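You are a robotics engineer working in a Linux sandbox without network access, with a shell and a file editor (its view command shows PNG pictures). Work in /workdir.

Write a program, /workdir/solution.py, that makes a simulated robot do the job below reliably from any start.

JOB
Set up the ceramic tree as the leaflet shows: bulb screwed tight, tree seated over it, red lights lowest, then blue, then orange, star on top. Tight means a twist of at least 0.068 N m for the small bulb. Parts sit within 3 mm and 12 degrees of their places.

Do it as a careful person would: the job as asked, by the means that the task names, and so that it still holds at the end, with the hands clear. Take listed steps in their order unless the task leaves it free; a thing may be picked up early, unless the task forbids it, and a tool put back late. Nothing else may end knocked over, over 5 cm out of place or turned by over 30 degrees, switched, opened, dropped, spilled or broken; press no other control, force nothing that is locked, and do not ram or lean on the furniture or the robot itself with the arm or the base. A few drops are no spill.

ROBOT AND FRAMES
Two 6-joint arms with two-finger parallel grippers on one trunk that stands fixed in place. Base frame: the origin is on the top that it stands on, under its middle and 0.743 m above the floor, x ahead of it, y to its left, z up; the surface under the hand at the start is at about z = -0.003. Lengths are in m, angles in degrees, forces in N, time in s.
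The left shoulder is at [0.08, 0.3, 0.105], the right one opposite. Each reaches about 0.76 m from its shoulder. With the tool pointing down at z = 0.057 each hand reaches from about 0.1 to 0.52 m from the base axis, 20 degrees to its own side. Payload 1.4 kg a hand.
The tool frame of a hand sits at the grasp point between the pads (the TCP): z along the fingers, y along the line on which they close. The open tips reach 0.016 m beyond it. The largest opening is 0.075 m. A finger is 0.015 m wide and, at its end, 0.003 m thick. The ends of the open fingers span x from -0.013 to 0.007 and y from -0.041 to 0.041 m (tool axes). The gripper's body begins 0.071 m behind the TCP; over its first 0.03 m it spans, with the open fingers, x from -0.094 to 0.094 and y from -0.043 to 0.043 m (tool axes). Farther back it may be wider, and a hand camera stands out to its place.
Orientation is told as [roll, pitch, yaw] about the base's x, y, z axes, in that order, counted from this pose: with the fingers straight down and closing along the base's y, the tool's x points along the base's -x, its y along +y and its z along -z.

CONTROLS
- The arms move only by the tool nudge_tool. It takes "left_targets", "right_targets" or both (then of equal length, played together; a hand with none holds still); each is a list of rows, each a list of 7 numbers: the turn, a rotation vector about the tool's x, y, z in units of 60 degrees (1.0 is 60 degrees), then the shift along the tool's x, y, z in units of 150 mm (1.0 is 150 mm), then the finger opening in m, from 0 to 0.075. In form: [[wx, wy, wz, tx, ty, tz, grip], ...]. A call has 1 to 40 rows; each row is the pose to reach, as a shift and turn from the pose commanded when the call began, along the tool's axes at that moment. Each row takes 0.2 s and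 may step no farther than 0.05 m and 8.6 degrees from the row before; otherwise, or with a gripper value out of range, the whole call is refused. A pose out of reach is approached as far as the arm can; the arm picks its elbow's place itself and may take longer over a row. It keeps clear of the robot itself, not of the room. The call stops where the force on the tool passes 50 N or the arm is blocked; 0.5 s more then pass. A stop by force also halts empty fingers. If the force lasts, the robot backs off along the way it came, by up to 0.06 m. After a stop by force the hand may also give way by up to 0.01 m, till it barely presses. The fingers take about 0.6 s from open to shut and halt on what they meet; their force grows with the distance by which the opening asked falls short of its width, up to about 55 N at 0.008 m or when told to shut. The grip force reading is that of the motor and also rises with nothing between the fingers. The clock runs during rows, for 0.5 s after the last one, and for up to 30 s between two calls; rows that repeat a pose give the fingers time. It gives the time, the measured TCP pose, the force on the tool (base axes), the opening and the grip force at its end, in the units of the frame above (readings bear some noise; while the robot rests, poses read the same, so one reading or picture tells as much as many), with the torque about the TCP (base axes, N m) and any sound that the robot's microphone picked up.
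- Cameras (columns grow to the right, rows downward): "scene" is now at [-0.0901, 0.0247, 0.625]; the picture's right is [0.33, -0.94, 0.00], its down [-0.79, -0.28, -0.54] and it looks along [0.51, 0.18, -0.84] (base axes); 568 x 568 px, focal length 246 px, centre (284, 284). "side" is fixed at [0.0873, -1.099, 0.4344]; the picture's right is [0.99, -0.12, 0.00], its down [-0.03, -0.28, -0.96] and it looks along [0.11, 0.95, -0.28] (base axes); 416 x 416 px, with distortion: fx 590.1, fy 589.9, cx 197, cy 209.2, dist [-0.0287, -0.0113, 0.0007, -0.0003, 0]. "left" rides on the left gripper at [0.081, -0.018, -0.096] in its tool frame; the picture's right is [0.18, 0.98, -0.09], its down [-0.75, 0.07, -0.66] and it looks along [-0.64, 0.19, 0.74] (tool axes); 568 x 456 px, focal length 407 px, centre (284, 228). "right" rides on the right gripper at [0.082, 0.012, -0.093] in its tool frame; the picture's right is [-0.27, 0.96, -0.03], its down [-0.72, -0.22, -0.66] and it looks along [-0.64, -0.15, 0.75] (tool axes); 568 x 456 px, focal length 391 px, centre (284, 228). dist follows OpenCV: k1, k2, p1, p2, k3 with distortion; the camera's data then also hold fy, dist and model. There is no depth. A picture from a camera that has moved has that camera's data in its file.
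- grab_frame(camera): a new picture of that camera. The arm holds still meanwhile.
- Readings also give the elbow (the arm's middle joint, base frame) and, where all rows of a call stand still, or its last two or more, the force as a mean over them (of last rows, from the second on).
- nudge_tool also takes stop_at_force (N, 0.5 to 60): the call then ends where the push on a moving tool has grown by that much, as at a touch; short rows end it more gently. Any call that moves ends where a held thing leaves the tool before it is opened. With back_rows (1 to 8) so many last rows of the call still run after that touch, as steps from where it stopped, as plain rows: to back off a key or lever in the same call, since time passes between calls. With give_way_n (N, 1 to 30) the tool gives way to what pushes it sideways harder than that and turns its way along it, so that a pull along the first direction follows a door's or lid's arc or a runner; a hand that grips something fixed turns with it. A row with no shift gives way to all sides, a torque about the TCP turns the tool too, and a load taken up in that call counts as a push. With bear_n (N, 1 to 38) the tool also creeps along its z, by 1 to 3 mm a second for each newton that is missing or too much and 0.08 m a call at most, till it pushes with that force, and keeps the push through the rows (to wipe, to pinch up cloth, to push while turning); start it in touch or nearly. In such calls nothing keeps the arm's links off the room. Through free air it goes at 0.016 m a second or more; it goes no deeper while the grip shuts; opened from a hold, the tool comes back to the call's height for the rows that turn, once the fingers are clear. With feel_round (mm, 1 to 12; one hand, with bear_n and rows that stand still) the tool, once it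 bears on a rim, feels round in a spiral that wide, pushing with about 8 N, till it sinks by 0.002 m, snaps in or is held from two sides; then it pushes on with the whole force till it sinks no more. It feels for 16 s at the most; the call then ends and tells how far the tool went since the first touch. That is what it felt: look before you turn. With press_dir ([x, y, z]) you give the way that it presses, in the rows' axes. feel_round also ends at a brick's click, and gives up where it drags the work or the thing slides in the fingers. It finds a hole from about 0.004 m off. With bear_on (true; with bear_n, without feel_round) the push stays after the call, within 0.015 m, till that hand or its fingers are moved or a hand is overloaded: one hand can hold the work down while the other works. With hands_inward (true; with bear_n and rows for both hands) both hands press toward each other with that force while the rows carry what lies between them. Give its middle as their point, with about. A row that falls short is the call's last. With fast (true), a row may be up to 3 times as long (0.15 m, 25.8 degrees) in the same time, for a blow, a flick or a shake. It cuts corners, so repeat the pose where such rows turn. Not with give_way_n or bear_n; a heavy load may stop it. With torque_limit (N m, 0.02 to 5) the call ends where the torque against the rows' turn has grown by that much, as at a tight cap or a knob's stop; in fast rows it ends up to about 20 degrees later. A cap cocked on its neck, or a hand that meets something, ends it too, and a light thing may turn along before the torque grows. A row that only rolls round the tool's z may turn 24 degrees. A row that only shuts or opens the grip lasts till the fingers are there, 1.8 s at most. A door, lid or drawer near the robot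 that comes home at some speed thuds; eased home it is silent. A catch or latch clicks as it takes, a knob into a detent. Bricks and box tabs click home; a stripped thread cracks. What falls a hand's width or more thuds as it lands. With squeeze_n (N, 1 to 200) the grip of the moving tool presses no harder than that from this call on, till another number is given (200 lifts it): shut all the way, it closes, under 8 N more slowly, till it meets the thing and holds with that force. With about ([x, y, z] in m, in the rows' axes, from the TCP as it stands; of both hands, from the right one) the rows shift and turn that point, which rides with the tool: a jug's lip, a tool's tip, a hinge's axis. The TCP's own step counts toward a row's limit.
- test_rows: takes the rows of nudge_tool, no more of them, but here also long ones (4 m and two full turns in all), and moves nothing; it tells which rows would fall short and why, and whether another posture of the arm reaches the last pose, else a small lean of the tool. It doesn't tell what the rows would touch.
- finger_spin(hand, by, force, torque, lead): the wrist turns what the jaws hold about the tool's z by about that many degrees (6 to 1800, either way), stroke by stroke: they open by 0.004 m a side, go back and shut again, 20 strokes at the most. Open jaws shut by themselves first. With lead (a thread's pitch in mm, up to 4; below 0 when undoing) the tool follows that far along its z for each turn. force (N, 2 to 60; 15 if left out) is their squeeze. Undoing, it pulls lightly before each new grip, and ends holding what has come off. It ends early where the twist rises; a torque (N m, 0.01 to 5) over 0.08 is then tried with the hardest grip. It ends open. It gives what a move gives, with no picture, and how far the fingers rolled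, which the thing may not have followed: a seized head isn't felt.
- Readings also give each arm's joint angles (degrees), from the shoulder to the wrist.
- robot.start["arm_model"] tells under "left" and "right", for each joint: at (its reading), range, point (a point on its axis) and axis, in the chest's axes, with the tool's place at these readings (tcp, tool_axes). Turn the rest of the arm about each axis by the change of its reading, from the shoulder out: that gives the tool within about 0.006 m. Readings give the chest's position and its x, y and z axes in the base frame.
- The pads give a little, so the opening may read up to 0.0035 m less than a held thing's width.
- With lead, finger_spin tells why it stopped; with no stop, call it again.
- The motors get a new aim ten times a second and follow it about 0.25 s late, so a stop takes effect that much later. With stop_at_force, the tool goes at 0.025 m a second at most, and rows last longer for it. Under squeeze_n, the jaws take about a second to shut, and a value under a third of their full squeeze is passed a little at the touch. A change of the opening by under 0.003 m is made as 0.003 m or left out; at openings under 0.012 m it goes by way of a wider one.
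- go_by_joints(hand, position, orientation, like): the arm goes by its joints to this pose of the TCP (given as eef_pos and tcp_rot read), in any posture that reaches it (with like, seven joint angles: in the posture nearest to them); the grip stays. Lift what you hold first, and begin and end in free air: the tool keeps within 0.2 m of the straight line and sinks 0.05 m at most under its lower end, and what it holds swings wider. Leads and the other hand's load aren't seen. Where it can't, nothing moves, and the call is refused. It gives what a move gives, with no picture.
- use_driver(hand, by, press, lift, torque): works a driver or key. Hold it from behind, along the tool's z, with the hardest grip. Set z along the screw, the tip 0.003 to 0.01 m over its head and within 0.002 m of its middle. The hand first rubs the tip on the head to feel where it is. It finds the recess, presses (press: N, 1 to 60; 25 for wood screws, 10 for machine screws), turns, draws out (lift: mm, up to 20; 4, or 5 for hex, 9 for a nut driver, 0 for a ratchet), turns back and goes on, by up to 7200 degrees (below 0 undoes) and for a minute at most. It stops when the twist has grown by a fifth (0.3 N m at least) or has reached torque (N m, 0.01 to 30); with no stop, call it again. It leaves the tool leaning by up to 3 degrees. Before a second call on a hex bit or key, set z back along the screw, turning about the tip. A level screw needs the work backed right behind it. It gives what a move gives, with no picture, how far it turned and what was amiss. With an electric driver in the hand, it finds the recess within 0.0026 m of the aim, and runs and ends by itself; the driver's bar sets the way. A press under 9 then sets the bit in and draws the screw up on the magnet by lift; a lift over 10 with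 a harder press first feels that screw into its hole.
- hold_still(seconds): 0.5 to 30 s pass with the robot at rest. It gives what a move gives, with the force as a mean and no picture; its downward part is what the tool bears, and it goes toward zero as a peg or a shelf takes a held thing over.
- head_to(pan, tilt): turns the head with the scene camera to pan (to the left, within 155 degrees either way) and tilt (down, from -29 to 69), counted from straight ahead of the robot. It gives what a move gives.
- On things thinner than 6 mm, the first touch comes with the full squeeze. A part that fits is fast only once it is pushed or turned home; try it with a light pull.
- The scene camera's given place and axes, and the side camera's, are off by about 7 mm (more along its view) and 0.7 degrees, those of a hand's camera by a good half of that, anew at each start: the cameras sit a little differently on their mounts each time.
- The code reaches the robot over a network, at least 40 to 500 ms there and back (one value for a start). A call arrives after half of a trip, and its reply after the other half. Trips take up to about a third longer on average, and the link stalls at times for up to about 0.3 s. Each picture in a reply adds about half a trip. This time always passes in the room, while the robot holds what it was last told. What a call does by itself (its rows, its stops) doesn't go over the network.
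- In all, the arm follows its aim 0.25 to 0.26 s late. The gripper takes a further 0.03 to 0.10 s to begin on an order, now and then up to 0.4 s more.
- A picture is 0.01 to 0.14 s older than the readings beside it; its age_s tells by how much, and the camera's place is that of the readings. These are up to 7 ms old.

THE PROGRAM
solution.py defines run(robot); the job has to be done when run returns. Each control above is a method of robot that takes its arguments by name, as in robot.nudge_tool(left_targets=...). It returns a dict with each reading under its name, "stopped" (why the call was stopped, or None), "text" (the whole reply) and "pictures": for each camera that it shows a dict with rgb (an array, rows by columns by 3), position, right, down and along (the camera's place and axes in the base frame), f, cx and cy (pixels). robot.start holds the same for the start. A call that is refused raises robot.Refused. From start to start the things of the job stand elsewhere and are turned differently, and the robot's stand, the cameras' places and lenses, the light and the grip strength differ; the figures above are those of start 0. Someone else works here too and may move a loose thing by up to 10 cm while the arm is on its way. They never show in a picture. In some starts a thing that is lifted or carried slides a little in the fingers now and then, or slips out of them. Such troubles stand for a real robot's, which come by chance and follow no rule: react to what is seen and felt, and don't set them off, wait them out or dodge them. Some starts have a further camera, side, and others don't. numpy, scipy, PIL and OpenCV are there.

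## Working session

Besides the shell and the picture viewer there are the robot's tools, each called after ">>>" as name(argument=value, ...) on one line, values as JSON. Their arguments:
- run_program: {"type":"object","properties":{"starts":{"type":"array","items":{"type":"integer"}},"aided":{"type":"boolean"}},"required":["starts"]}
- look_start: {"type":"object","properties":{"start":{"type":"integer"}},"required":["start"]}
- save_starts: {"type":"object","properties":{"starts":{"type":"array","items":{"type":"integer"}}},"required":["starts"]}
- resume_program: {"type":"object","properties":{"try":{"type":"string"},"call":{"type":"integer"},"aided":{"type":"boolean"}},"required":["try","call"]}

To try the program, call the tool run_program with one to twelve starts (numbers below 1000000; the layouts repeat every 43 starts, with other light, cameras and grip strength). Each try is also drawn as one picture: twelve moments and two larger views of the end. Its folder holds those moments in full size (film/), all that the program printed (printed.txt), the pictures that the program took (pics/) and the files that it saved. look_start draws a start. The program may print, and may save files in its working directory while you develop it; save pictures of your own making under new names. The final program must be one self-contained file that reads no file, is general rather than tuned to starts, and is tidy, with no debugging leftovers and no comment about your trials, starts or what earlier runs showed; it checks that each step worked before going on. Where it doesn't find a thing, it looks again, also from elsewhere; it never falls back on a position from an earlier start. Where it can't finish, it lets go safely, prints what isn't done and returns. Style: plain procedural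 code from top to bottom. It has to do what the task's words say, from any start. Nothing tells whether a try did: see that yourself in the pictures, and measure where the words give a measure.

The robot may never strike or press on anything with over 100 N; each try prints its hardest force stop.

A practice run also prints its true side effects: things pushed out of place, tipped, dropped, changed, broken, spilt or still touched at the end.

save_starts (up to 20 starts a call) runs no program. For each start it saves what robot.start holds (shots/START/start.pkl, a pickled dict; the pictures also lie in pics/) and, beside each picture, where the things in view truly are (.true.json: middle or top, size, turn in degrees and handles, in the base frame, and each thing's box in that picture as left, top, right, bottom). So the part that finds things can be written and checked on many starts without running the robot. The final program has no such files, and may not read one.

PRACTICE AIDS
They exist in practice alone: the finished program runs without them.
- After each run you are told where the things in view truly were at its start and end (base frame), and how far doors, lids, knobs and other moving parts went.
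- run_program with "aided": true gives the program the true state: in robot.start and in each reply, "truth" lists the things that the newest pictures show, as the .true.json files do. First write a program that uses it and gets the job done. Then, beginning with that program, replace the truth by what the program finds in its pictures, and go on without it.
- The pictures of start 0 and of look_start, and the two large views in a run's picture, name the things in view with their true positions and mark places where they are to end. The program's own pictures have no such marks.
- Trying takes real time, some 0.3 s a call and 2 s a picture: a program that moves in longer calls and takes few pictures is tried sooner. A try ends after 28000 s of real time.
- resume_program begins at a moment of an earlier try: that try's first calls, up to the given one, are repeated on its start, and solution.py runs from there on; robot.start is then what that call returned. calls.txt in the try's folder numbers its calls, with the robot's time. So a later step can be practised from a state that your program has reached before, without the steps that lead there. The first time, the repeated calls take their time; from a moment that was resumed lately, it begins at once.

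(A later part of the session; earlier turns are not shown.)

View /workdir/view/a.png

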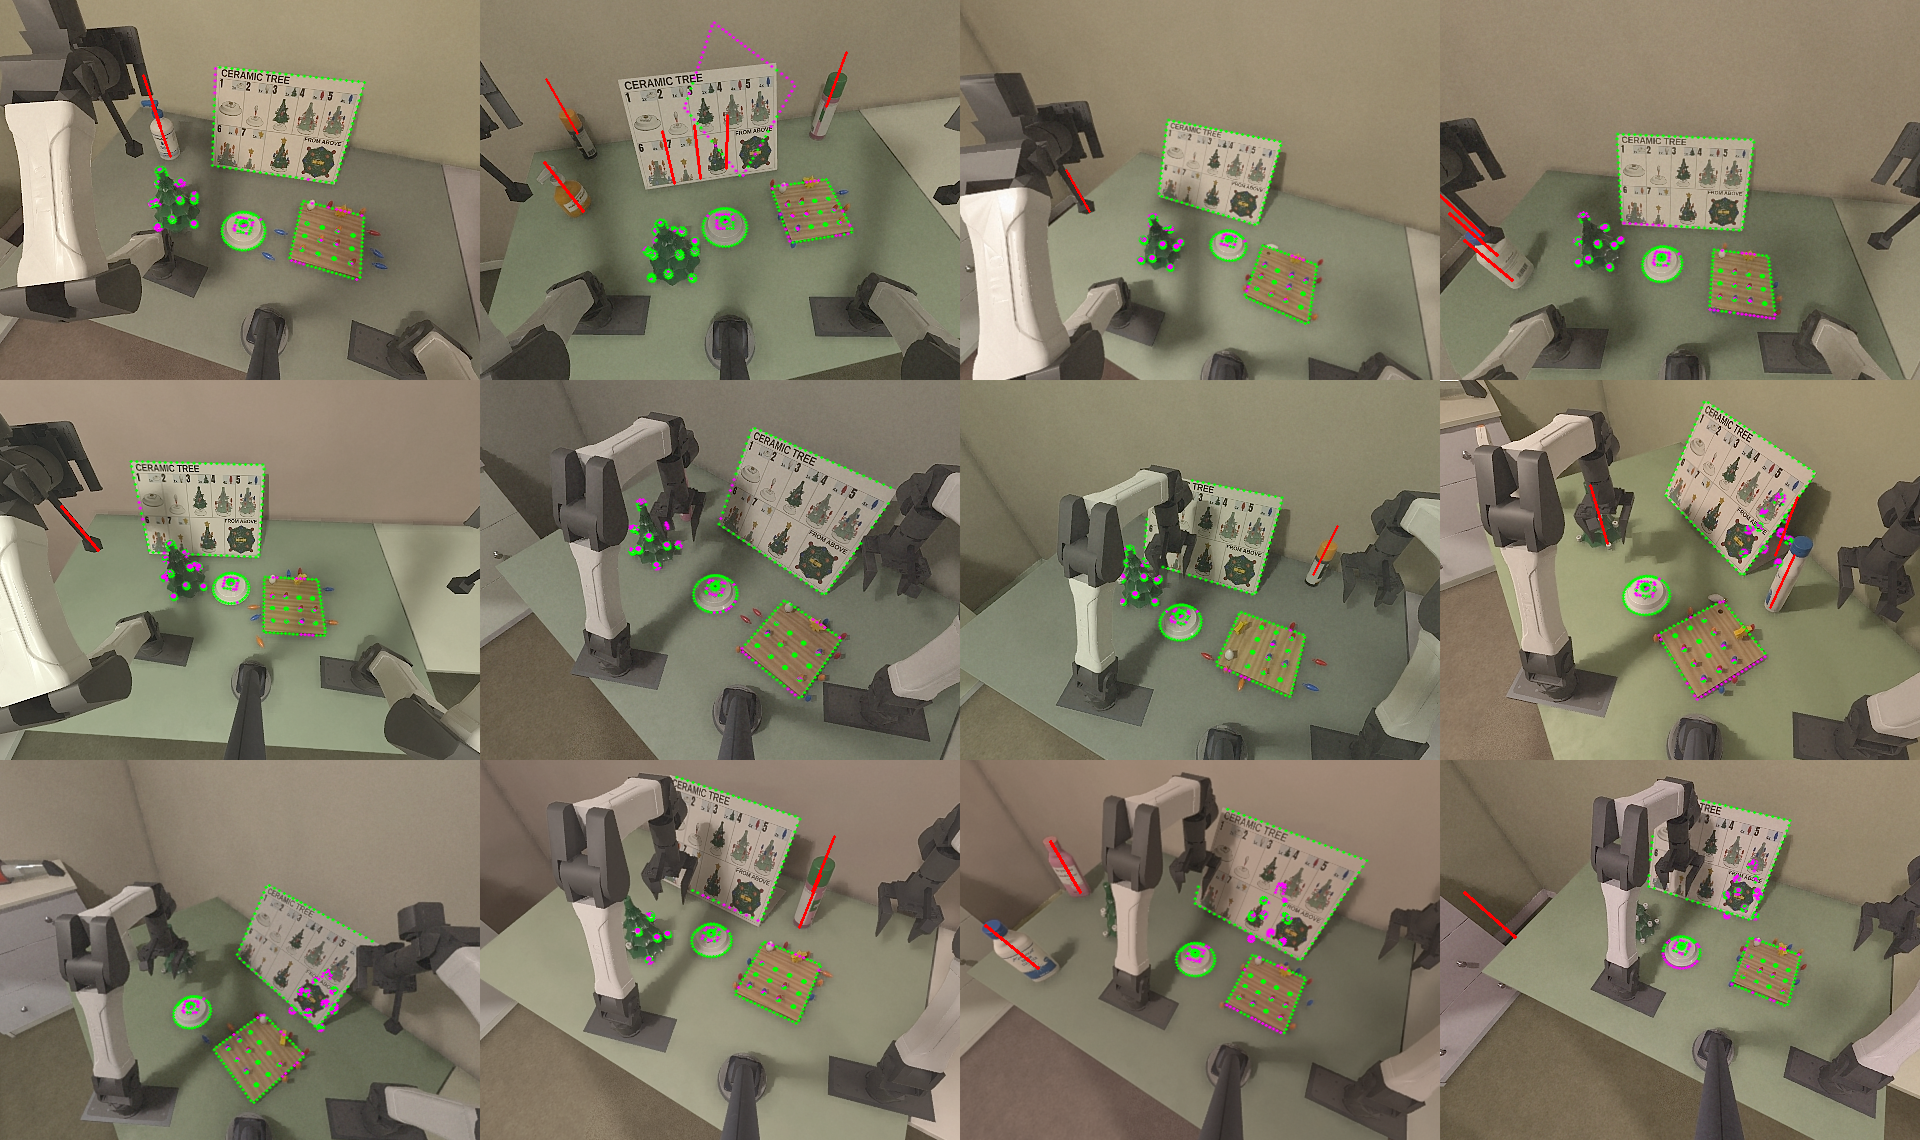

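```bash
cd /workdir && ls -la . src && wc -l src/*.py && cat src/a_head.py src/b_kin.py src/c_shapes.py
```

```text
.:
total 696176
drwxr-xr-x  8 agent agent      4096 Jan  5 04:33 .
drwxr-xr-x 22 root  root       4096 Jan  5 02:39 ..
-rw-r--r--  1 agent agent      1101 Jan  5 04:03 P.json
-rw-r--r--  1 agent agent      1922 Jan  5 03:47 armfit.py
-rw-r--r--  1 agent agent      2024 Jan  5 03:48 armfit2.py
-rw-r--r--  1 agent agent    338135 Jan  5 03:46 ba.pkl
-rw-r--r--  1 agent agent      4151 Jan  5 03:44 ba.py
-rw-r--r--  1 agent agent       668 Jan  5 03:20 crop.py
-rw-r--r--  1 agent agent      3834 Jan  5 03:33 dev_collect.py
-rw-r--r--  1 agent agent      2270 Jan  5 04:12 dev_fine.py
-rw-r--r--  1 agent agent      4005 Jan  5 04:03 dev_shapes.py
-rw-r--r--  1 agent agent      1451 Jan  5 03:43 dv.py
-rw-r--r--  1 agent agent      1732 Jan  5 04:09 ekf_test.py
-rw-r--r--  1 agent agent      1307 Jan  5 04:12 fake.py
-rw-r--r--  1 agent agent      2686 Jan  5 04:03 fingerfit.py
-rw-r--r--  1 agent agent      3225 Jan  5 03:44 fit_all.py
-rw-r--r--  1 agent agent 712256822 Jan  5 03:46 fits.pkl
-rw-r--r--  1 agent agent      1122 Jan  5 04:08 lib.py
-rw-r--r--  1 agent agent      4118 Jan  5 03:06 lib0.py
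-rw-r--r--  1 agent agent     99695 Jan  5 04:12 log.pkl
-rw-r--r--  1 agent agent       662 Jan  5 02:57 mont.py
drwxr-xr-x  2 agent agent      4096 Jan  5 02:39 pics
-rw-r--r--  1 agent agent       729 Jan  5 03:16 plot.py
drwxr-xr-x 16 agent agent      4096 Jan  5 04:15 runs
-rw-r--r--  1 agent agent      1558 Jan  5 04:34 scene_test.py
drwxr-xr-x 31 agent agent      4096 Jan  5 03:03 shots
-rw-r--r--  1 agent agent       352 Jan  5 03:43 show_fits.py
-rw-r--r--  1 agent agent     46337 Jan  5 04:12 solution.py
drwxr-xr-x  2 agent agent      4096 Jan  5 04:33 src
drwxr-xr-x  3 agent agent      4096 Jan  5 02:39 start0
-rw-r--r--  1 agent agent      1127 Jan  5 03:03 stats.py
-rw-r--r--  1 agent agent      1720 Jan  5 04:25 t.py
drwxr-xr-x  2 agent agent      4096 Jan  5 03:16 view

src:
total 76
drwxr-xr-x 2 agent agent  4096 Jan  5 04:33 .
drwxr-xr-x 8 agent agent  4096 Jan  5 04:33 ..
-rw-r--r-- 1 agent agent   565 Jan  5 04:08 a_head.py
-rw-r--r-- 1 agent agent  4929 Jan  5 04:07 b_kin.py
-rw-r--r-- 1 agent agent  4674 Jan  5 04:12 c_shapes.py
-rw-r--r-- 1 agent agent  8013 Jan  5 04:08 d_plan.py
-rw-r--r-- 1 agent agent 10206 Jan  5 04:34 e_edges.py
-rw-r--r-- 1 agent agent 11718 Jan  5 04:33 f_world.py
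-rw-r--r-- 1 agent agent  5035 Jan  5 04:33 g_move.py
-rw-r--r-- 1 agent agent  7909 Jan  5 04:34 h_room.py
   24 src/a_head.py
  135 src/b_kin.py
   88 src/c_shapes.py
  160 src/d_plan.py
  189 src/e_edges.py
  297 src/f_world.py
  109 src/g_move.py
  151 src/h_room.py
 1153 total
"""Sets up the ceramic tree: bulb, tree, red, blue and orange lights, star."""
import functools
import itertools
from types import SimpleNamespace

import cv2
import numpy as np
from scipy import ndimage
from scipy.spatial import ConvexHull
from scipy.spatial.transform import Rotation

MM = 0.001
DEG = np.pi / 180
UP = np.array([0.0, 0.0, 1.0])
SIDE = {"left": 1, "right": -1}
OTHER = {"left": "right", "right": "left"}

S = SimpleNamespace()  # all that is known about the robot and the room


class Trouble(Exception):
    """A step did not go as planned."""


# ---------------------------------------------------------------- geometry

def unit(v):
    return v / (np.linalg.norm(v, axis=-1, keepdims=True) + 1e-12)


def wrap(angle, period=2 * np.pi):
    return (angle + period / 2) % period - period / 2


def turn(axis, angle):
    """4x4 turn(s) about the x, y or z axis (0, 1, 2)."""
    angle = np.asarray(angle, float)
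    T = np.zeros(angle.shape + (4, 4))
    i, j = (axis + 1) % 3, (axis + 2) % 3
    T[..., axis, axis] = T[..., 3, 3] = 1
    T[..., i, i] = T[..., j, j] = np.cos(angle)
    T[..., j, i] = np.sin(angle)
    T[..., i, j] = -T[..., j, i]
    return T


def shift(x, y, z):
    """4x4 shift(s)."""
    v = np.stack(np.broadcast_arrays(x, y, z), -1)
    T = np.zeros(v.shape[:-1] + (4, 4)) + np.eye(4)
    T[..., :3, 3] = v
    return T


def small_move(v):
    """4x4 move(s) from a shift and a rotation vector."""
    v = np.asarray(v, float)
    T = shift(v[..., 0], v[..., 1], v[..., 2])
    T[..., :3, :3] = Rotation.from_rotvec(v[..., 3:6]).as_matrix()
    return T


def move_size(T):
    """The shift and rotation vector of 4x4 move(s)."""
    return np.concatenate([T[..., :3, 3], Rotation.from_matrix(T[..., :3, :3]).as_rotvec()], -1)


inv = np.linalg.inv


def carry(T, points):
    """Points (n, 3) carried by move(s) T."""
    return np.asarray(points, float) @ np.swapaxes(T[..., :3, :3], -1, -2) + T[..., None, :3, 3]


def scaled(T, factor):
    """The move(s) T with the shift made longer by a factor."""
    return shift(*np.moveaxis(T[..., :3, 3] * (np.asarray(factor)[..., None] - 1), -1, 0)) @ T


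def point_of(T, point):
    return carry(T, [point])[..., 0, :]


def heading(v):
    return np.arctan2(v[..., 1], v[..., 0])


def length(v):
    return np.linalg.norm(v, axis=-1)


def angle_between(a, b):
    return np.arccos(np.clip((unit(a) * unit(b)).sum(-1), -1, 1))


def doubt_of(mm, degrees, frame=np.eye(4)):
    """The covariance of a small move that has these spreads in the given frame."""
    A = move_size(frame @ small_move(np.eye(6) * 1e-6) @ inv(frame)).T / 1e-6
    return A @ np.diag(np.r_[np.ones(3) * mm * MM, np.ones(3) * degrees * DEG] ** 2) @ A.T


# ---------------------------------------------------------------- the arms
# Joint angles are kept in radians, with the same signs for both arms.

TOOL = shift(0.044, 0, 0.1663)  # from the wrist's centre to the TCP
LOWEST = np.array([-145, -88, 2, -88, -84, -118]) * DEG
HIGHEST = np.array([145, 118, 175, 88, 84, 118]) * DEG


def shoulder(hand):
    return np.array([0.06, 0.3 * SIDE[hand], 0.105])


def plain_links(foot, q):
    """The frames of the six links and of the TCP, for a faultless arm whose shoulder has the frame foot."""
    frames = [foot @ turn(2, q[..., 0])]
    steps = [((0.02, 0, 0), 1), ((0, 0, 0.264), 1), ((-0.06, 0, 0.245), 1), ((0, 0, 0.074), 0), ((0, 0, 0), 2)]
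    for j, (offset, axis) in enumerate(steps):
        frames.append(frames[-1] @ shift(*offset) @ turn(axis, q[..., j + 1]))
    return frames + [frames[-1] @ TOOL]


def plain_joints(foot, T):
    """The joint angles that put a faultless arm's TCP at pose(s) T; NaN where it is out of reach."""
    T = inv(foot) @ T
    wrist = (T @ inv(TOOL))[..., :3, 3]
    yaw = heading(wrist)
    M = turn(2, -yaw) @ T
    lean = -np.arcsin(np.clip(M[..., 1, 2], -1, 1))
    roll = np.arctan2(M[..., 1, 0], M[..., 1, 1])
    pitch = np.arctan2(M[..., 0, 2], M[..., 2, 2]) % (2 * np.pi)
    x = np.hypot(wrist[..., 0], wrist[..., 1]) - 0.02 - 0.074 * np.sin(pitch)
    z = wrist[..., 2] - 0.074 * np.cos(pitch)
    upper, fore = 0.264, np.hypot(0.06, 0.245)
    c = (x * x + z * z - upper ** 2 - fore ** 2) / (2 * upper * fore)
    bend = np.arccos(np.where(np.abs(c) <= 1, c, np.nan))
    lift = np.arctan2(x, z) - np.arctan2(fore * np.sin(bend), upper + fore * np.cos(bend))
    elbow = bend + np.arctan2(0.06, 0.245)
    return np.stack([yaw, lift, elbow, pitch - lift - elbow, lean, roll], -1)


def joint_loads(q):
    """The torque of the arm's own weight on each joint, in N m."""
    fore, pitch = q[..., 1] + q[..., 2], q[..., 1] + q[..., 2] + q[..., 3]
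    wrist = (1.0 + 0.67 * np.cos(q[..., 4])) * np.sin(pitch) - 0.23 * np.cos(pitch)
    elbow = wrist + 4.7 * np.sin(fore) - 1.4 * np.cos(fore)
    lift, lean = elbow + 8.25 * np.sin(q[..., 1]), 0.67 * np.sin(q[..., 4]) * np.cos(pitch)
    return np.stack([0 * lift, lift, elbow, wrist, lean, 0 * lift], -1)


def joint_room(q):
    """How far the arm is from a joint's end, from being stretched, or from having its wrist over the shoulder."""
    fore, pitch = q[..., 1] + q[..., 2], q[..., 1] + q[..., 2] + q[..., 3]
    out = 0.02 + 0.264 * np.sin(q[..., 1]) - 0.06 * np.cos(fore) + 0.245 * np.sin(fore) + 0.074 * np.sin(pitch)
    room = np.minimum(np.minimum(q - LOWEST, HIGHEST - q).min(-1), q[..., 2] - 24 * DEG)
    return np.nan_to_num(np.minimum(np.minimum(room, pitch - 20 * DEG), 4 * (out - 0.06)), nan=-1.0)



# ---------------------------------------------------------------- shapes
# Each thing is a set of convex parts, in mm from its foot. The set's true size is measured as one factor.

def lathe(profile, at=(0, 0, 0), count=32):
    a = np.arange(count) * 2 * np.pi / count
    return np.concatenate([np.c_[r * np.cos(a), r * np.sin(a), np.full(count, z)] for r, z in profile]) + at


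def oblong(half_x, half_y, z, count=1):
    t, one = np.linspace(-1, 1, count, endpoint=False), np.ones(count)
    return np.c_[half_x * np.r_[t, one, -t, -one], half_y * np.r_[-one, t, one, -t], np.full(4 * count, z)]


def part(corners, colour, weight=1.0, reverse=0.0, solid=True):
    """weight: how much its edges count; reverse: how much they count with the contrast the other way round."""
    corners = np.asarray(corners, float) * MM
    middle = (corners.min(0) + corners.max(0)) / 2
    planes = np.unique(ConvexHull(corners).equations.round(7), axis=0) if solid else None
    return SimpleNamespace(corners=corners, colour=colour, weight=weight, reverse=reverse, planes=planes,
                           middle=middle, radius=length(corners - middle).max())


def round_about(radius, z, first):
    return [(radius * np.cos(a), radius * np.sin(a), z) for a in (first + 90 * np.arange(4)) * DEG]


LIGHTS = ("red", "blue", "orange")
CUPS = {"red": round_about(71.3, 19.7, 45), "blue": round_about(57.4, 64.7, 0), "orange": round_about(42.3, 109.9, 45)}
BRANCHES = [(0, 50, 66, 33), (45, 94, 53, 22), (90, 136, 38, 14), (134, 163, 24, 10)]  # two heights, two radii
BOARD = np.array([87.9, 94.9, 15.2])  # half its width and depth, and its height
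HOLES = [((i - 1.5) * 41.9, (j - 1.5) * 41.9, BOARD[2]) for i in range(4) for j in range(3)]
STEM = [(1.1, 0), (1.95, 0.9), (2.35, 2.2), (2.35, 11.3)]
HEAD = [(5.7, 11.3), (6.2, 17), (6.2, 22), (5.7, 27), (4.5, 32), (2.85, 36), (1.2, 38.8)]
THREAD = [(3, 0), (6.6, 3), (6.6, 15.1)]
GLASS = [(6.1, 15.1), (8.7, 22), (10.9, 28), (11.1, 33), (10.3, 39), (8.4, 45), (6, 50), (3.8, 53.3)]


def tree_shape():
    parts = []
    for cup in sum(CUPS.values(), []):
        parts += [part(lathe([(7.8, -12.2), (7.8, 0)], cup), "white", reverse=0.4),
                  part(lathe([(3.75, 0)], cup), "dark", 0.6, solid=False)]
    parts += [part(lathe([(10.4, 163.3), (10.4, 187)]), "green", 0.7, reverse=0.3),
              part(lathe([(3.85, 187)]), "dark", 0.4, solid=False)]
    return parts + [part(lathe([(r0 - 3, z0 + 1), (r1 - 1.5, z1)], count=12), "green", 0)
                    for z0, z1, r0, r1 in BRANCHES]


def base_shape():
    return [part(lathe([(61.2, 5.9), (61.2, 7.5), (57.6, 13)], count=64), "white", 0.6, reverse=0.2),
            part(lathe([(51.5, 16), (46, 29.5)], count=64), "white", reverse=0.2),
            part(np.r_[oblong(22, 22, 34.7), oblong(19, 19, 38.9)], "crease", 0.5, reverse=0.15),
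            part(lathe([(10.4, 38.9), (10.4, 43)]), "brass"), part(lathe([(7.6, 43)]), "dark", 0.3, solid=False)]


def board_shape():
    slab = part(np.r_[oblong(*BOARD[:2], 0, 7), oblong(*BOARD, 7)], "wood")
    return [slab] + [part(lathe([(2.8, 0)], hole, 16), "dark", solid=False) for hole in HOLES]


def star_shape():
    parts = [part(lathe(STEM), "yellow"), part(lathe([(5.5, 11.3), (5.5, 30)]), "yellow")]
    for point in np.arange(5) * 72:
        corners = [(23.2, point), (10.2, point + 36), (10.2, point - 36), (9.2, point + 180)]
        parts.append(part([(r * np.sin(a * DEG), y, 38.5 + r * np.cos(a * DEG))
                           for r, a in corners for y in (-5.8, 5.8)], "yellow"))
    return parts


def hand_shape(opening):
    """The fingers and the gripper's body in the tool's frame."""
    tip = [(7, 0, 16), (-4.7, 0, 16), (7, 2.9, 16.6), (-4.7, 2.5, 16.6)]
    knee = [(7.2, 0.75, -10.5), (-28.3, 0.75, -10.5), (7, 7.7, -10.5), (-28.3, 6.4, -10.5)]
    root = [(7.3, 3.55, -52), (7.1, 25, -52), (-56.8, 3.15, -40), (-56.8, 18, -40)]
    rail = [(x, y, z) for x, z in [(9, -66), (-94, -66), (-94, -50)] for y in (3, 25)]
    parts = [part(np.r_[oblong(50, 43, -62), oblong(50, 43, -85)] + (-43, 0, 0), "dark", 0)]
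    for side in (1, -1):
        for corners, weight in [(tip + knee, 1), (knee + root, 0.3), (root + rail, 0)]:
            parts.append(part((np.array(corners) + (0, opening / 2 / MM, 0)) * (1, side, 1), "dark", weight))
    return parts


SHAPES = {"tree": tree_shape(), "base": base_shape(), "board": board_shape(), "star": star_shape(),
          "bulb": [part(lathe(THREAD), "brass", 0.5), part(lathe(GLASS), "white", reverse=0.3)],
          **{colour: [part(lathe(STEM), colour), part(lathe(HEAD), colour)] for colour in LIGHTS}}
```

```bash
cd /workdir && cat src/d_plan.py src/e_edges.py
```

```text
# ---------------------------------------------------------------- keeping clear
# The arm is a set of balls; the room is a list of rods, boxes and upright cones.

def row_of_balls(a, b, radius, count):
    return np.c_[np.linspace(a, b, count), np.full(count, radius)]


ARM_BALLS = {
    1: row_of_balls((0, 0, 0.11), (0, 0, 0.264), 0.052, 4),
    2: np.r_[row_of_balls((-0.06, 0, 0.05), (-0.06, 0, 0.2), 0.04, 5), [(-0.06, 0, 0.245, 0.05)]],
    3: np.array([(0, 0, 0.035, 0.04), (-0.065, 0, 0.074, 0.046), (-0.05, 0, 0.04, 0.036)]),
    5: np.r_[row_of_balls((0, 0, -0.005), (0, 0, 0.065), 0.039, 4), [(-0.035, 0, 0.068, 0.027)],
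             [(x, y, 0.094, 0.022) for x in (-0.039, -0.013, 0.013, 0.039) for y in (-0.03, 0, 0.03)]],
}
ARM_SHAPES = {k: [part(np.concatenate([lathe([(0, -r), (r, -r / 2), (r, r / 2), (0, r)], at, 6)
                                       for *at, r in balls / MM]), "dark", 0)] for k, balls in ARM_BALLS.items()}
# One finger as balls in mm: x, distance from the pad, z, radius.
FINGER_BALLS = MM * np.array([
    (5, 1.5, 14, 2.2), (1.5, 1.5, 14, 2.2), (-2, 1.5, 14, 2.2), (4.5, 2, 9, 2.8), (-1, 2, 9, 2.8), (-6.5, 2, 9, 2.8),
    (4, 2.7, 3, 3.5), (-4, 2.7, 3, 3.5), (-11, 2.7, 3, 3.5), (3, 3.7, -4, 4.7), (-7, 3.7, -4, 4.7),
    (-16, 3.7, -4, 4.7), (2, 5, -13, 6.5), (-10, 5, -13, 6.5), (-22, 5, -13, 6.5), (1, 7, -24, 9),
    (-15, 7, -24, 9), (-30, 7, -24, 9), (-2, 9.5, -38, 12), (-24, 9.5, -38, 12), (-44, 9.5, -38, 12),
    (-4, 12, -55, 16), (-32, 12, -55, 16), (-62, 12, -53, 17), (-84, 12, -59, 18)])


def hand_balls(hand, opening):
    """Balls for the fingers, the camera and its stalk, in the tool's frame."""
    finger = FINGER_BALLS + (0, opening / 2, 0, 0)
    case = point_of(mount_of(hand), (0, 0, -0.015))
    stalk = row_of_balls((0, case[1] / 3, -0.12), case, 0.015, 5)[:-1]
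    return np.r_[finger, finger * (1, -1, 1, 1), stalk, [(*case, 0.027)]]


def robot_balls(hand, q, opening, load=None):
    """Centres (..., n, 3) and radii of the balls of an arm and of what it holds."""
    frames = links(hand, q)
    groups = [(frames[k], balls) for k, balls in ARM_BALLS.items()] + [(frames[6], hand_balls(hand, opening))]
    if load is not None:
        groups.append((frames[6], load))
    return (np.concatenate([carry(T, balls[:, :3]) for T, balls in groups], -2),
            np.concatenate([balls[:, 3] for _, balls in groups]))


def rod(a, b, radius):
    a, b = np.asarray(a, float), np.asarray(b, float)
    return "rod", (a + b) / 2, np.linalg.norm(b - a) / 2 + radius, (a, b, radius)


def box(T, half):
    return "box", T[:3, 3], np.linalg.norm(half), (inv(T), np.asarray(half, float))


def cone(foot, height, r_low, r_high):
    return "cone", foot + UP * height / 2, np.hypot(height / 2, max(r_low, r_high)), (foot, height, r_low, r_high)


def distance_to(solid, p):
    kind, _, _, size = solid
    if kind == "rod":
        a, b, radius = size
        t = np.clip((p - a) @ (b - a) / ((b - a) @ (b - a) + 1e-12), 0, 1)
        return np.linalg.norm(p - a - t[:, None] * (b - a), axis=1) - radius
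    if kind == "box":
        out = np.abs(carry(size[0], p)) - size[1]
        return np.linalg.norm(np.maximum(out, 0), axis=1) + np.minimum(out.max(1), 0)
    foot, height, r_low, r_high = size
    r, z = np.hypot(p[:, 0] - foot[0], p[:, 1] - foot[1]) - r_low, p[:, 2] - foot[2]
    dr = r_high - r_low
    t = np.clip((r * dr + z * height) / (dr * dr + height * height), 0, 1)
    side = np.hypot(r - t * dr, z - t * height)
    top, bottom = np.hypot(np.maximum(r - dr, 0), z - height), np.hypot(np.maximum(r, 0), z)
    inside = (z > 0) & (z < height) & (r < dr * z / height)
    return np.minimum(side, np.minimum(top, bottom)) * np.where(inside, -1, 1)


def clearance(hand, q, solids, opening, load=None, table_slack=0.0, far=0.03):
    """The least gap (up to far) between the arm at each posture and the solids or the table."""
    centres, radii = robot_balls(hand, np.atleast_2d(q), opening, load)
    count = len(centres)
    p, r = centres.reshape(-1, 3), np.tile(radii, count)
    gap = np.minimum(p[:, 2] - table_height() + table_slack - r, far)
    for solid in solids:
        middle, reach = solid[1], solid[2] + far
        near = np.flatnonzero(np.abs(p[:, 2] - middle[2]) < reach + r)
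        near = near[((p[near] - middle) ** 2).sum(1) < (reach + r[near]) ** 2]
        if len(near):
            gap[near] = np.minimum(gap[near], distance_to(solid, p[near]) - r[near])
    own = len(ARM_BALLS[1]) + len(ARM_BALLS[2]) + len(ARM_BALLS[3])
    trunk = np.concatenate([centres[:, :3], np.broadcast_to(shoulder(hand) - UP * 0.01, (count, 1, 3))], 1)
    between = np.linalg.norm(centres[:, own:, None] - trunk[:, None], axis=-1).min(2) - radii[own:] - 0.062
    return np.minimum(gap.reshape(count, -1).min(1), between.min(1))


def robot_solids(hand):
    """The parts of the robot that this arm has to keep clear of."""
    other = OTHER[hand]
    frames = links(other, S.arm[other].joints)
    solids = [rod((0.03, 0, 0), (0.03, 0, 0.06), 0.065), rod((0.02, 0, 0.06), (-0.13, 0, 0.62), 0.045),
              rod((-0.11, 0, 0.62), (-0.11, 0, 0.66), 0.09)]
    for side in SIDE:
        solids.append(box(shift(0.06, shoulder(side)[1], 0), (0.04, 0.102, 0.021)))
    solids.append(rod(shoulder(other) - UP * 0.08, shoulder(other), 0.075))
    for k, a, b, radius in [(1, (0, 0, 0), (0, 0, 0.264), 0.065), (2, (-0.05, 0, 0.03), (-0.06, 0, 0.245), 0.06),
                            (3, (-0.06, 0, 0.07), (0, 0, 0.06), 0.06), (5, (0, 0, 0), (0, 0, 0.1), 0.085),
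                            (6, (0, -0.035, -0.005), (0, 0.035, -0.005), 0.04),
                            (6, (0, 0, -0.115), (0.09, 0, -0.11), 0.05)]:
        solids.append(rod(point_of(frames[k], a), point_of(frames[k], b), radius))
    return solids


REACH = np.array([0.45, 0.45, 0.4, 0.27, 0.2, 0.14])  # how far the hand goes for a radian of each joint


def between_postures(a, b, step):
    count = int(np.ceil(np.linalg.norm((b - a) * REACH) / step)) + 1
    return np.linspace(a, b, max(count, 2))


def find_way(hand, start, goal, solids, opening, load=None, margin=0.016):
    """A list of postures from start to goal along which the arm keeps clear."""
    ends = clearance(hand, np.array([start, goal]), solids, opening, load)

    def is_free(a, b):
        for step in (0.06, 0.012):
            q = between_postures(a, b, step)
            need = np.full(len(q), margin)
            for end, gap in zip((start, goal), ends):
                need = np.minimum(need, gap - 0.002 + 0.15 * np.linalg.norm((q - end) * REACH, axis=1))
            if (clearance(hand, q, solids, opening, load) < need).any():
                return False
        return True

    def way(a, b):
        return length((a - b) * (REACH + 0.15))

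    if is_free(start, goal):
        return [start, goal]
    from_start, to_goal = [], []
    for spread in (0.12, 0.25, 0.45, 0.7):
        share = S.random.uniform(-0.1, 1.1, (150, 1)) + S.random.normal(0, spread / 2, (150, 6))
        vias = start + np.clip(share, 0, 1) * (goal - start) + S.random.normal(0, spread * 0.6, (150, 6))
        vias[:, 1:3] -= S.random.uniform(0, spread * 1.3, (150, 2))
        vias = vias[joint_room(vias) > 2 * DEG]
        vias = vias[clearance(hand, vias, solids, opening, load) > margin + 0.006] if len(vias) else vias
        for via in vias[np.argsort(way(start, vias) + way(vias, goal))][:25]:
            first, second = is_free(start, via), is_free(via, goal)
            if first and second:
                return [start, via, goal]
            if first:
                from_start.append(via)
            if second:
                to_goal.append(via)
        pairs = sorted(((a, b) for a in from_start for b in to_goal),
                       key=lambda v: way(start, v[0]) + way(*v) + way(v[1], goal))
        for a, b in pairs[:40]:
            if is_free(a, b):
                return [start, a, b, goal]
    raise Trouble("no free way for the %s arm" % hand)


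# ---------------------------------------------------------------- fitting shapes to pictures

# Weights on log red, green and blue that make a colour stand out from what is round it.
STANDS_OUT = {"white": (0.5, -0.1, 0.6), "dark": (-0.35, -0.35, -0.3), "red": (1, -1, 0), "blue": (-1, 0.1, 0.9),
              "orange": (1.1, -0.5, -0.6), "yellow": (0.2, 0.8, -1), "green": (-1, 0.6, -0.3),
              "brass": (0.5, 0.2, -1), "wood": (1.5, -1, -0.5), "crease": (1.6, 1.6, 1.6)}


def make_view(picture):
    rgb = np.asarray(picture["rgb"], np.float32)
    return SimpleNamespace(rgb=rgb, log=np.log(cv2.GaussianBlur(rgb, (0, 0), 0.7) + 14), f=picture["f"],
                           middle=np.array([picture["cx"], picture["cy"]]) - 0.5)


def pixels(view, points):
    """Where points in the camera's frame lie in its picture."""
    return points[..., :2] / np.maximum(points[..., 2:], 1e-3) * view.f + view.middle


def rays(view, uv):
    uv = (np.asarray(uv, float) - view.middle) / view.f
    return unit(np.concatenate([uv, np.ones(uv.shape[:-1] + (1,))], -1))


def in_picture(view, uv, border=3):
    return ((uv > border) & (uv < np.array(view.rgb.shape[1::-1]) - 1 - border)).all(-1)


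def sample(image, uv):
    uv = uv.astype(np.float32)
    flat = uv.reshape(len(uv), -1, 2)
    values = cv2.remap(image, flat, None, cv2.INTER_LINEAR, borderMode=cv2.BORDER_REPLICATE)
    return values.reshape(uv.shape[:-1] + image.shape[2:])


def ray_entry(part, eye, points, pad):
    """Where the rays from eye (0) through points (1) enter a convex part; inf where they miss."""
    entry = np.full(len(points), np.inf)
    off = np.linalg.norm(np.cross(unit(points - eye), part.middle - eye), axis=1)
    near = np.flatnonzero(off < part.radius + pad)
    a = part.planes[:, :3] @ eye + part.planes[:, 3] - pad
    slope = (points[near] - eye) @ part.planes[:, :3].T + 1e-12
    t = -a / slope
    enter, leave = np.where(slope < 0, t, 0).max(1), np.where(slope > 0, t, np.inf).min(1)
    entry[near] = np.where(enter < leave, enter, np.inf)
    return entry


def outline(view, parts, T, others=(), spacing=3.0):
    """The visible edge points of a shape that T carries into the camera's frame.

    others lists what may hide it, each as (parts, T, margin)."""
    points, normals, owner = [np.zeros((0, 3))], [np.zeros((0, 2))], [np.zeros(0, int)]
    for k, part in enumerate(parts):
        corners = part.corners[carry(T, part.corners)[:, 2] > 0.03]
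        if not part.weight or len(corners) < 3:
            continue
        uv = pixels(view, carry(T, corners))
        a = cv2.convexHull(uv.astype(np.float32), returnPoints=False)[:, 0]
        b = np.roll(a, -1)
        side = uv[b] - uv[a]
        length = np.linalg.norm(side, axis=1) + 1e-9
        ends = np.cumsum(length)
        count = int(np.clip(ends[-1] / spacing, 10, 40 + min(ends[-1], 3000) / 12))
        at = (np.arange(count) + 0.5) / count * ends[-1]
        e = np.searchsorted(ends, at)
        share = ((ends[e] - at) / length[e])[:, None]
        points.append(corners[a[e]] * share + corners[b[e]] * (1 - share))
        normals.append(unit(side[e][:, ::-1] * (1, -1)))
        owner.append(np.full(count, k))
    points, normals, owner = np.concatenate(points), np.concatenate(normals), np.concatenate(owner)
    seen = carry(T, points)
    beside = seen + np.c_[normals, np.zeros(len(seen))] * seen[:, 2:] / view.f
    keep = in_picture(view, pixels(view, seen))
    eye, own_beside = inv(T)[:3, 3], carry(inv(T), beside)
    colours = np.array([part.colour for part in parts])[owner]
    for k, part in enumerate(parts):
        if part.planes is not None:
            entry = ray_entry(part, eye, own_beside, 0.0)
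            keep &= (owner == k) | ~((entry < 0.992) | (np.isfinite(entry) & (colours == part.colour)))
    for other_parts, other_T, pad in others:
        eye, there = inv(other_T)[:3, 3], carry(inv(other_T), beside)
        for part in other_parts:
            if part.planes is not None:
                entry = ray_entry(part, eye, there, pad)
                keep &= ~((entry < 0.99) | (np.isfinite(entry) & (colours == part.colour) & (colours != "white")))
    owner = owner[keep]
    return SimpleNamespace(points=points[keep], normals=normals[keep], owner=owner,
                           mix=np.array([STANDS_OUT[part.colour] for part in parts], np.float32)[owner],
                           reverse=np.array([part.reverse for part in parts])[owner],
                           weight=np.array([part.weight for part in parts])[owner])


def edge_strength(view, edges, uv, width=1.3):
    """How well the picture at uv (n, ..., 2) shows each edge, from 0 to 1."""
    spread = (slice(None),) + (None,) * (uv.ndim - 2)
    step = width * edges.normals[spread]
    fall = ((sample(view.log, uv - step) - sample(view.log, uv + step)) * edges.mix[spread]).sum(-1)
    fall = np.maximum(fall, -fall * edges.reverse[spread])
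    return fall / (np.abs(fall) + 0.15)


def pixel_slopes(view, T, points):
    """The pixels of a shape's points, and how they change with a small move of the shape."""
    moved = pixels(view, carry(T @ small_move(np.eye(7, 6, -1) * 1e-5), points))
    return moved[0], np.moveaxis(moved[1:] - moved[0], 0, -1) / 1e-5


def rough_fit(view, edges, T, doubt):
    """The move within the doubt that lays the outline best on the picture, to a pixel or two."""
    uv, J = pixel_slopes(view, T, edges.points)
    whole = J.mean(0)
    spread = whole @ doubt @ whole.T + 0.1 * np.eye(2)
    gain = doubt @ whole.T @ inv(spread)
    draws = np.random.default_rng(0).normal(size=(300, 6)) * np.linspace(0, 1.2, 300)[:, None] ** 0.4
    bends = draws @ np.linalg.cholesky(doubt).T @ (np.eye(6) - gain @ whole).T
    rank = np.arange(len(uv)) - np.searchsorted(edges.owner, edges.owner)
    starts = np.flatnonzero(rank % 12 == 0)
    slopes = np.add.reduceat(J, starts) / np.diff(np.r_[starts, len(uv)])[:, None, None]
    cells = np.clip(np.round(np.einsum("gij,kj->kgi", slopes, bends) / 2), -7, 7).astype(int)
    cells, first = np.unique(cells, axis=0, return_index=True)
    reach, extra = int(np.clip(1.5 * np.sqrt(spread.diagonal().max()), 2, 36)), np.abs(cells).max()
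    line = 2.0 * np.arange(-reach - extra, reach + extra + 1)
    moves = np.stack(np.meshgrid(line, line, indexing="ij"), -1)
    strength = edge_strength(view, edges, uv[:, None, None] + moves) * edges.weight[:, None, None]
    maps = np.add.reduceat(strength, starts) / edges.weight.sum()
    windows = np.lib.stride_tricks.sliding_window_view(maps, (2 * reach + 1,) * 2, (1, 2))
    moves = moves[extra:len(line) - extra, extra:len(line) - extra]
    scores = sum(windows[g, cells[:, g, 0] + extra, cells[:, g, 1] + extra] for g in range(len(starts)))
    scores -= 0.004 * (((moves @ inv(spread)) * moves).sum(-1) + 0.3 * (draws[first] ** 2).sum(1)[:, None, None])
    k, i, j = np.unravel_index(scores.argmax(), scores.shape)
    return bends[first[k]] + gain @ moves[i, j]


def find_edges(view, edges, T, reach):
    """For each outline point, how far outward its edge lies in the picture, and how clear it is."""
    uv = pixels(view, carry(T, edges.points))
    n = edges.normals
    along = n[:, ::-1] * (1, -1)
    across = np.array([-1.0, 0, 1])[:, None, None] * along[:, None, None]
    offsets = np.arange(-reach, reach + 0.1, 0.5)
    strength = edge_strength(view, edges, uv[:, None, None] + across + offsets[:, None] * n[:, None, None]).mean(1)
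    strength /= 1.001 - strength
    peak = (strength * np.exp(-0.5 * (offsets / reach) ** 2)).argmax(1)
    offset, clear = offsets[peak], strength[np.arange(len(uv)), peak]
    clear = np.where((peak > 0) & (peak < len(offsets) - 1), clear, 0)
    window = np.linspace(-2.5, 2.5, 11)
    for _ in range(2):
        line = uv[:, None, None] + across + (offset[:, None, None] + window)[..., None] * n[:, None, None]
        colour = sample(view.rgb, line).mean(1)
        inner, outer = colour[:, :2].mean(1), colour[:, -2:].mean(1)
        change = inner - outer
        grey = unit(inner + outer + 1)
        way = change - 0.7 * grey * (change * grey).sum(1, keepdims=True)
        share = ((colour - outer[:, None]) * way[:, None]).sum(-1) / ((change * way).sum(1)[:, None] + 1e-3)
        offset = offset + np.clip(0.5 * share[:, 1:-1].sum(1) - 2.25, -1, 1)
    return (uv * n).sum(1) + offset, np.clip((clear - 0.25) / 0.9, 0, 1)


def fit_shape(view, parts, T, doubt, others=()):
    """Fits a shape's pose in the camera's frame, from T with covariance doubt (a move in the shape's frame).

    Gives the pose, what the picture alone says about it, and the share of the outline that was found."""
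    edges = outline(view, parts, T, others)
    if len(edges.points) < 12:
        return None
    prior = np.zeros((7, 7))
    prior[:6, :6], prior[6, 6] = inv(doubt), 1 / 0.25 ** 2
    x = np.r_[rough_fit(view, edges, T, doubt), 0]  # the move, and how many pixels too wide bright things look
    for search, noise in ((5.0, 2.5), (3.5, 1.2), (2.5, 0.7), (2.0, 0.5)):
        edges = outline(view, parts, T @ small_move(x), others)
        if len(edges.points) < 12:
            return None
        found, clear = find_edges(view, edges, T @ small_move(x), search)
        for _ in range(4):
            uv, J = pixel_slopes(view, T @ small_move(x), edges.points)
            J = np.c_[(J * edges.normals[..., None]).sum(1), np.sign(edges.mix.sum(1) + 0.1)]
            miss = found - (uv * edges.normals).sum(1) - x[6] * J[:, 6]
            weight = edges.weight * clear / (1 + (miss / noise) ** 2) ** 2
            told = J.T @ (J * weight[:, None])
            x += np.linalg.solve(told + prior, J.T @ (weight * miss) - prior @ x)
    told[6, 6] += prior[6, 6]
    told = told[:6, :6] - np.outer(told[:6, 6], told[6, :6]) / told[6, 6]
    hit = (clear > 0.15) & (np.abs(miss) < 1.2)
    return SimpleNamespace(pose=T @ small_move(x), move=x[:6], told=told, pull=(told + prior[:6, :6]) @ x[:6],
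                           share=edges.weight @ hit / edges.weight.sum(), count=edges.weight @ hit,
                           surprise=x[:6] @ prior[:6, :6] @ x[:6], edges=edges, hit=hit, found=found, clear=clear, wide=x[6])
```

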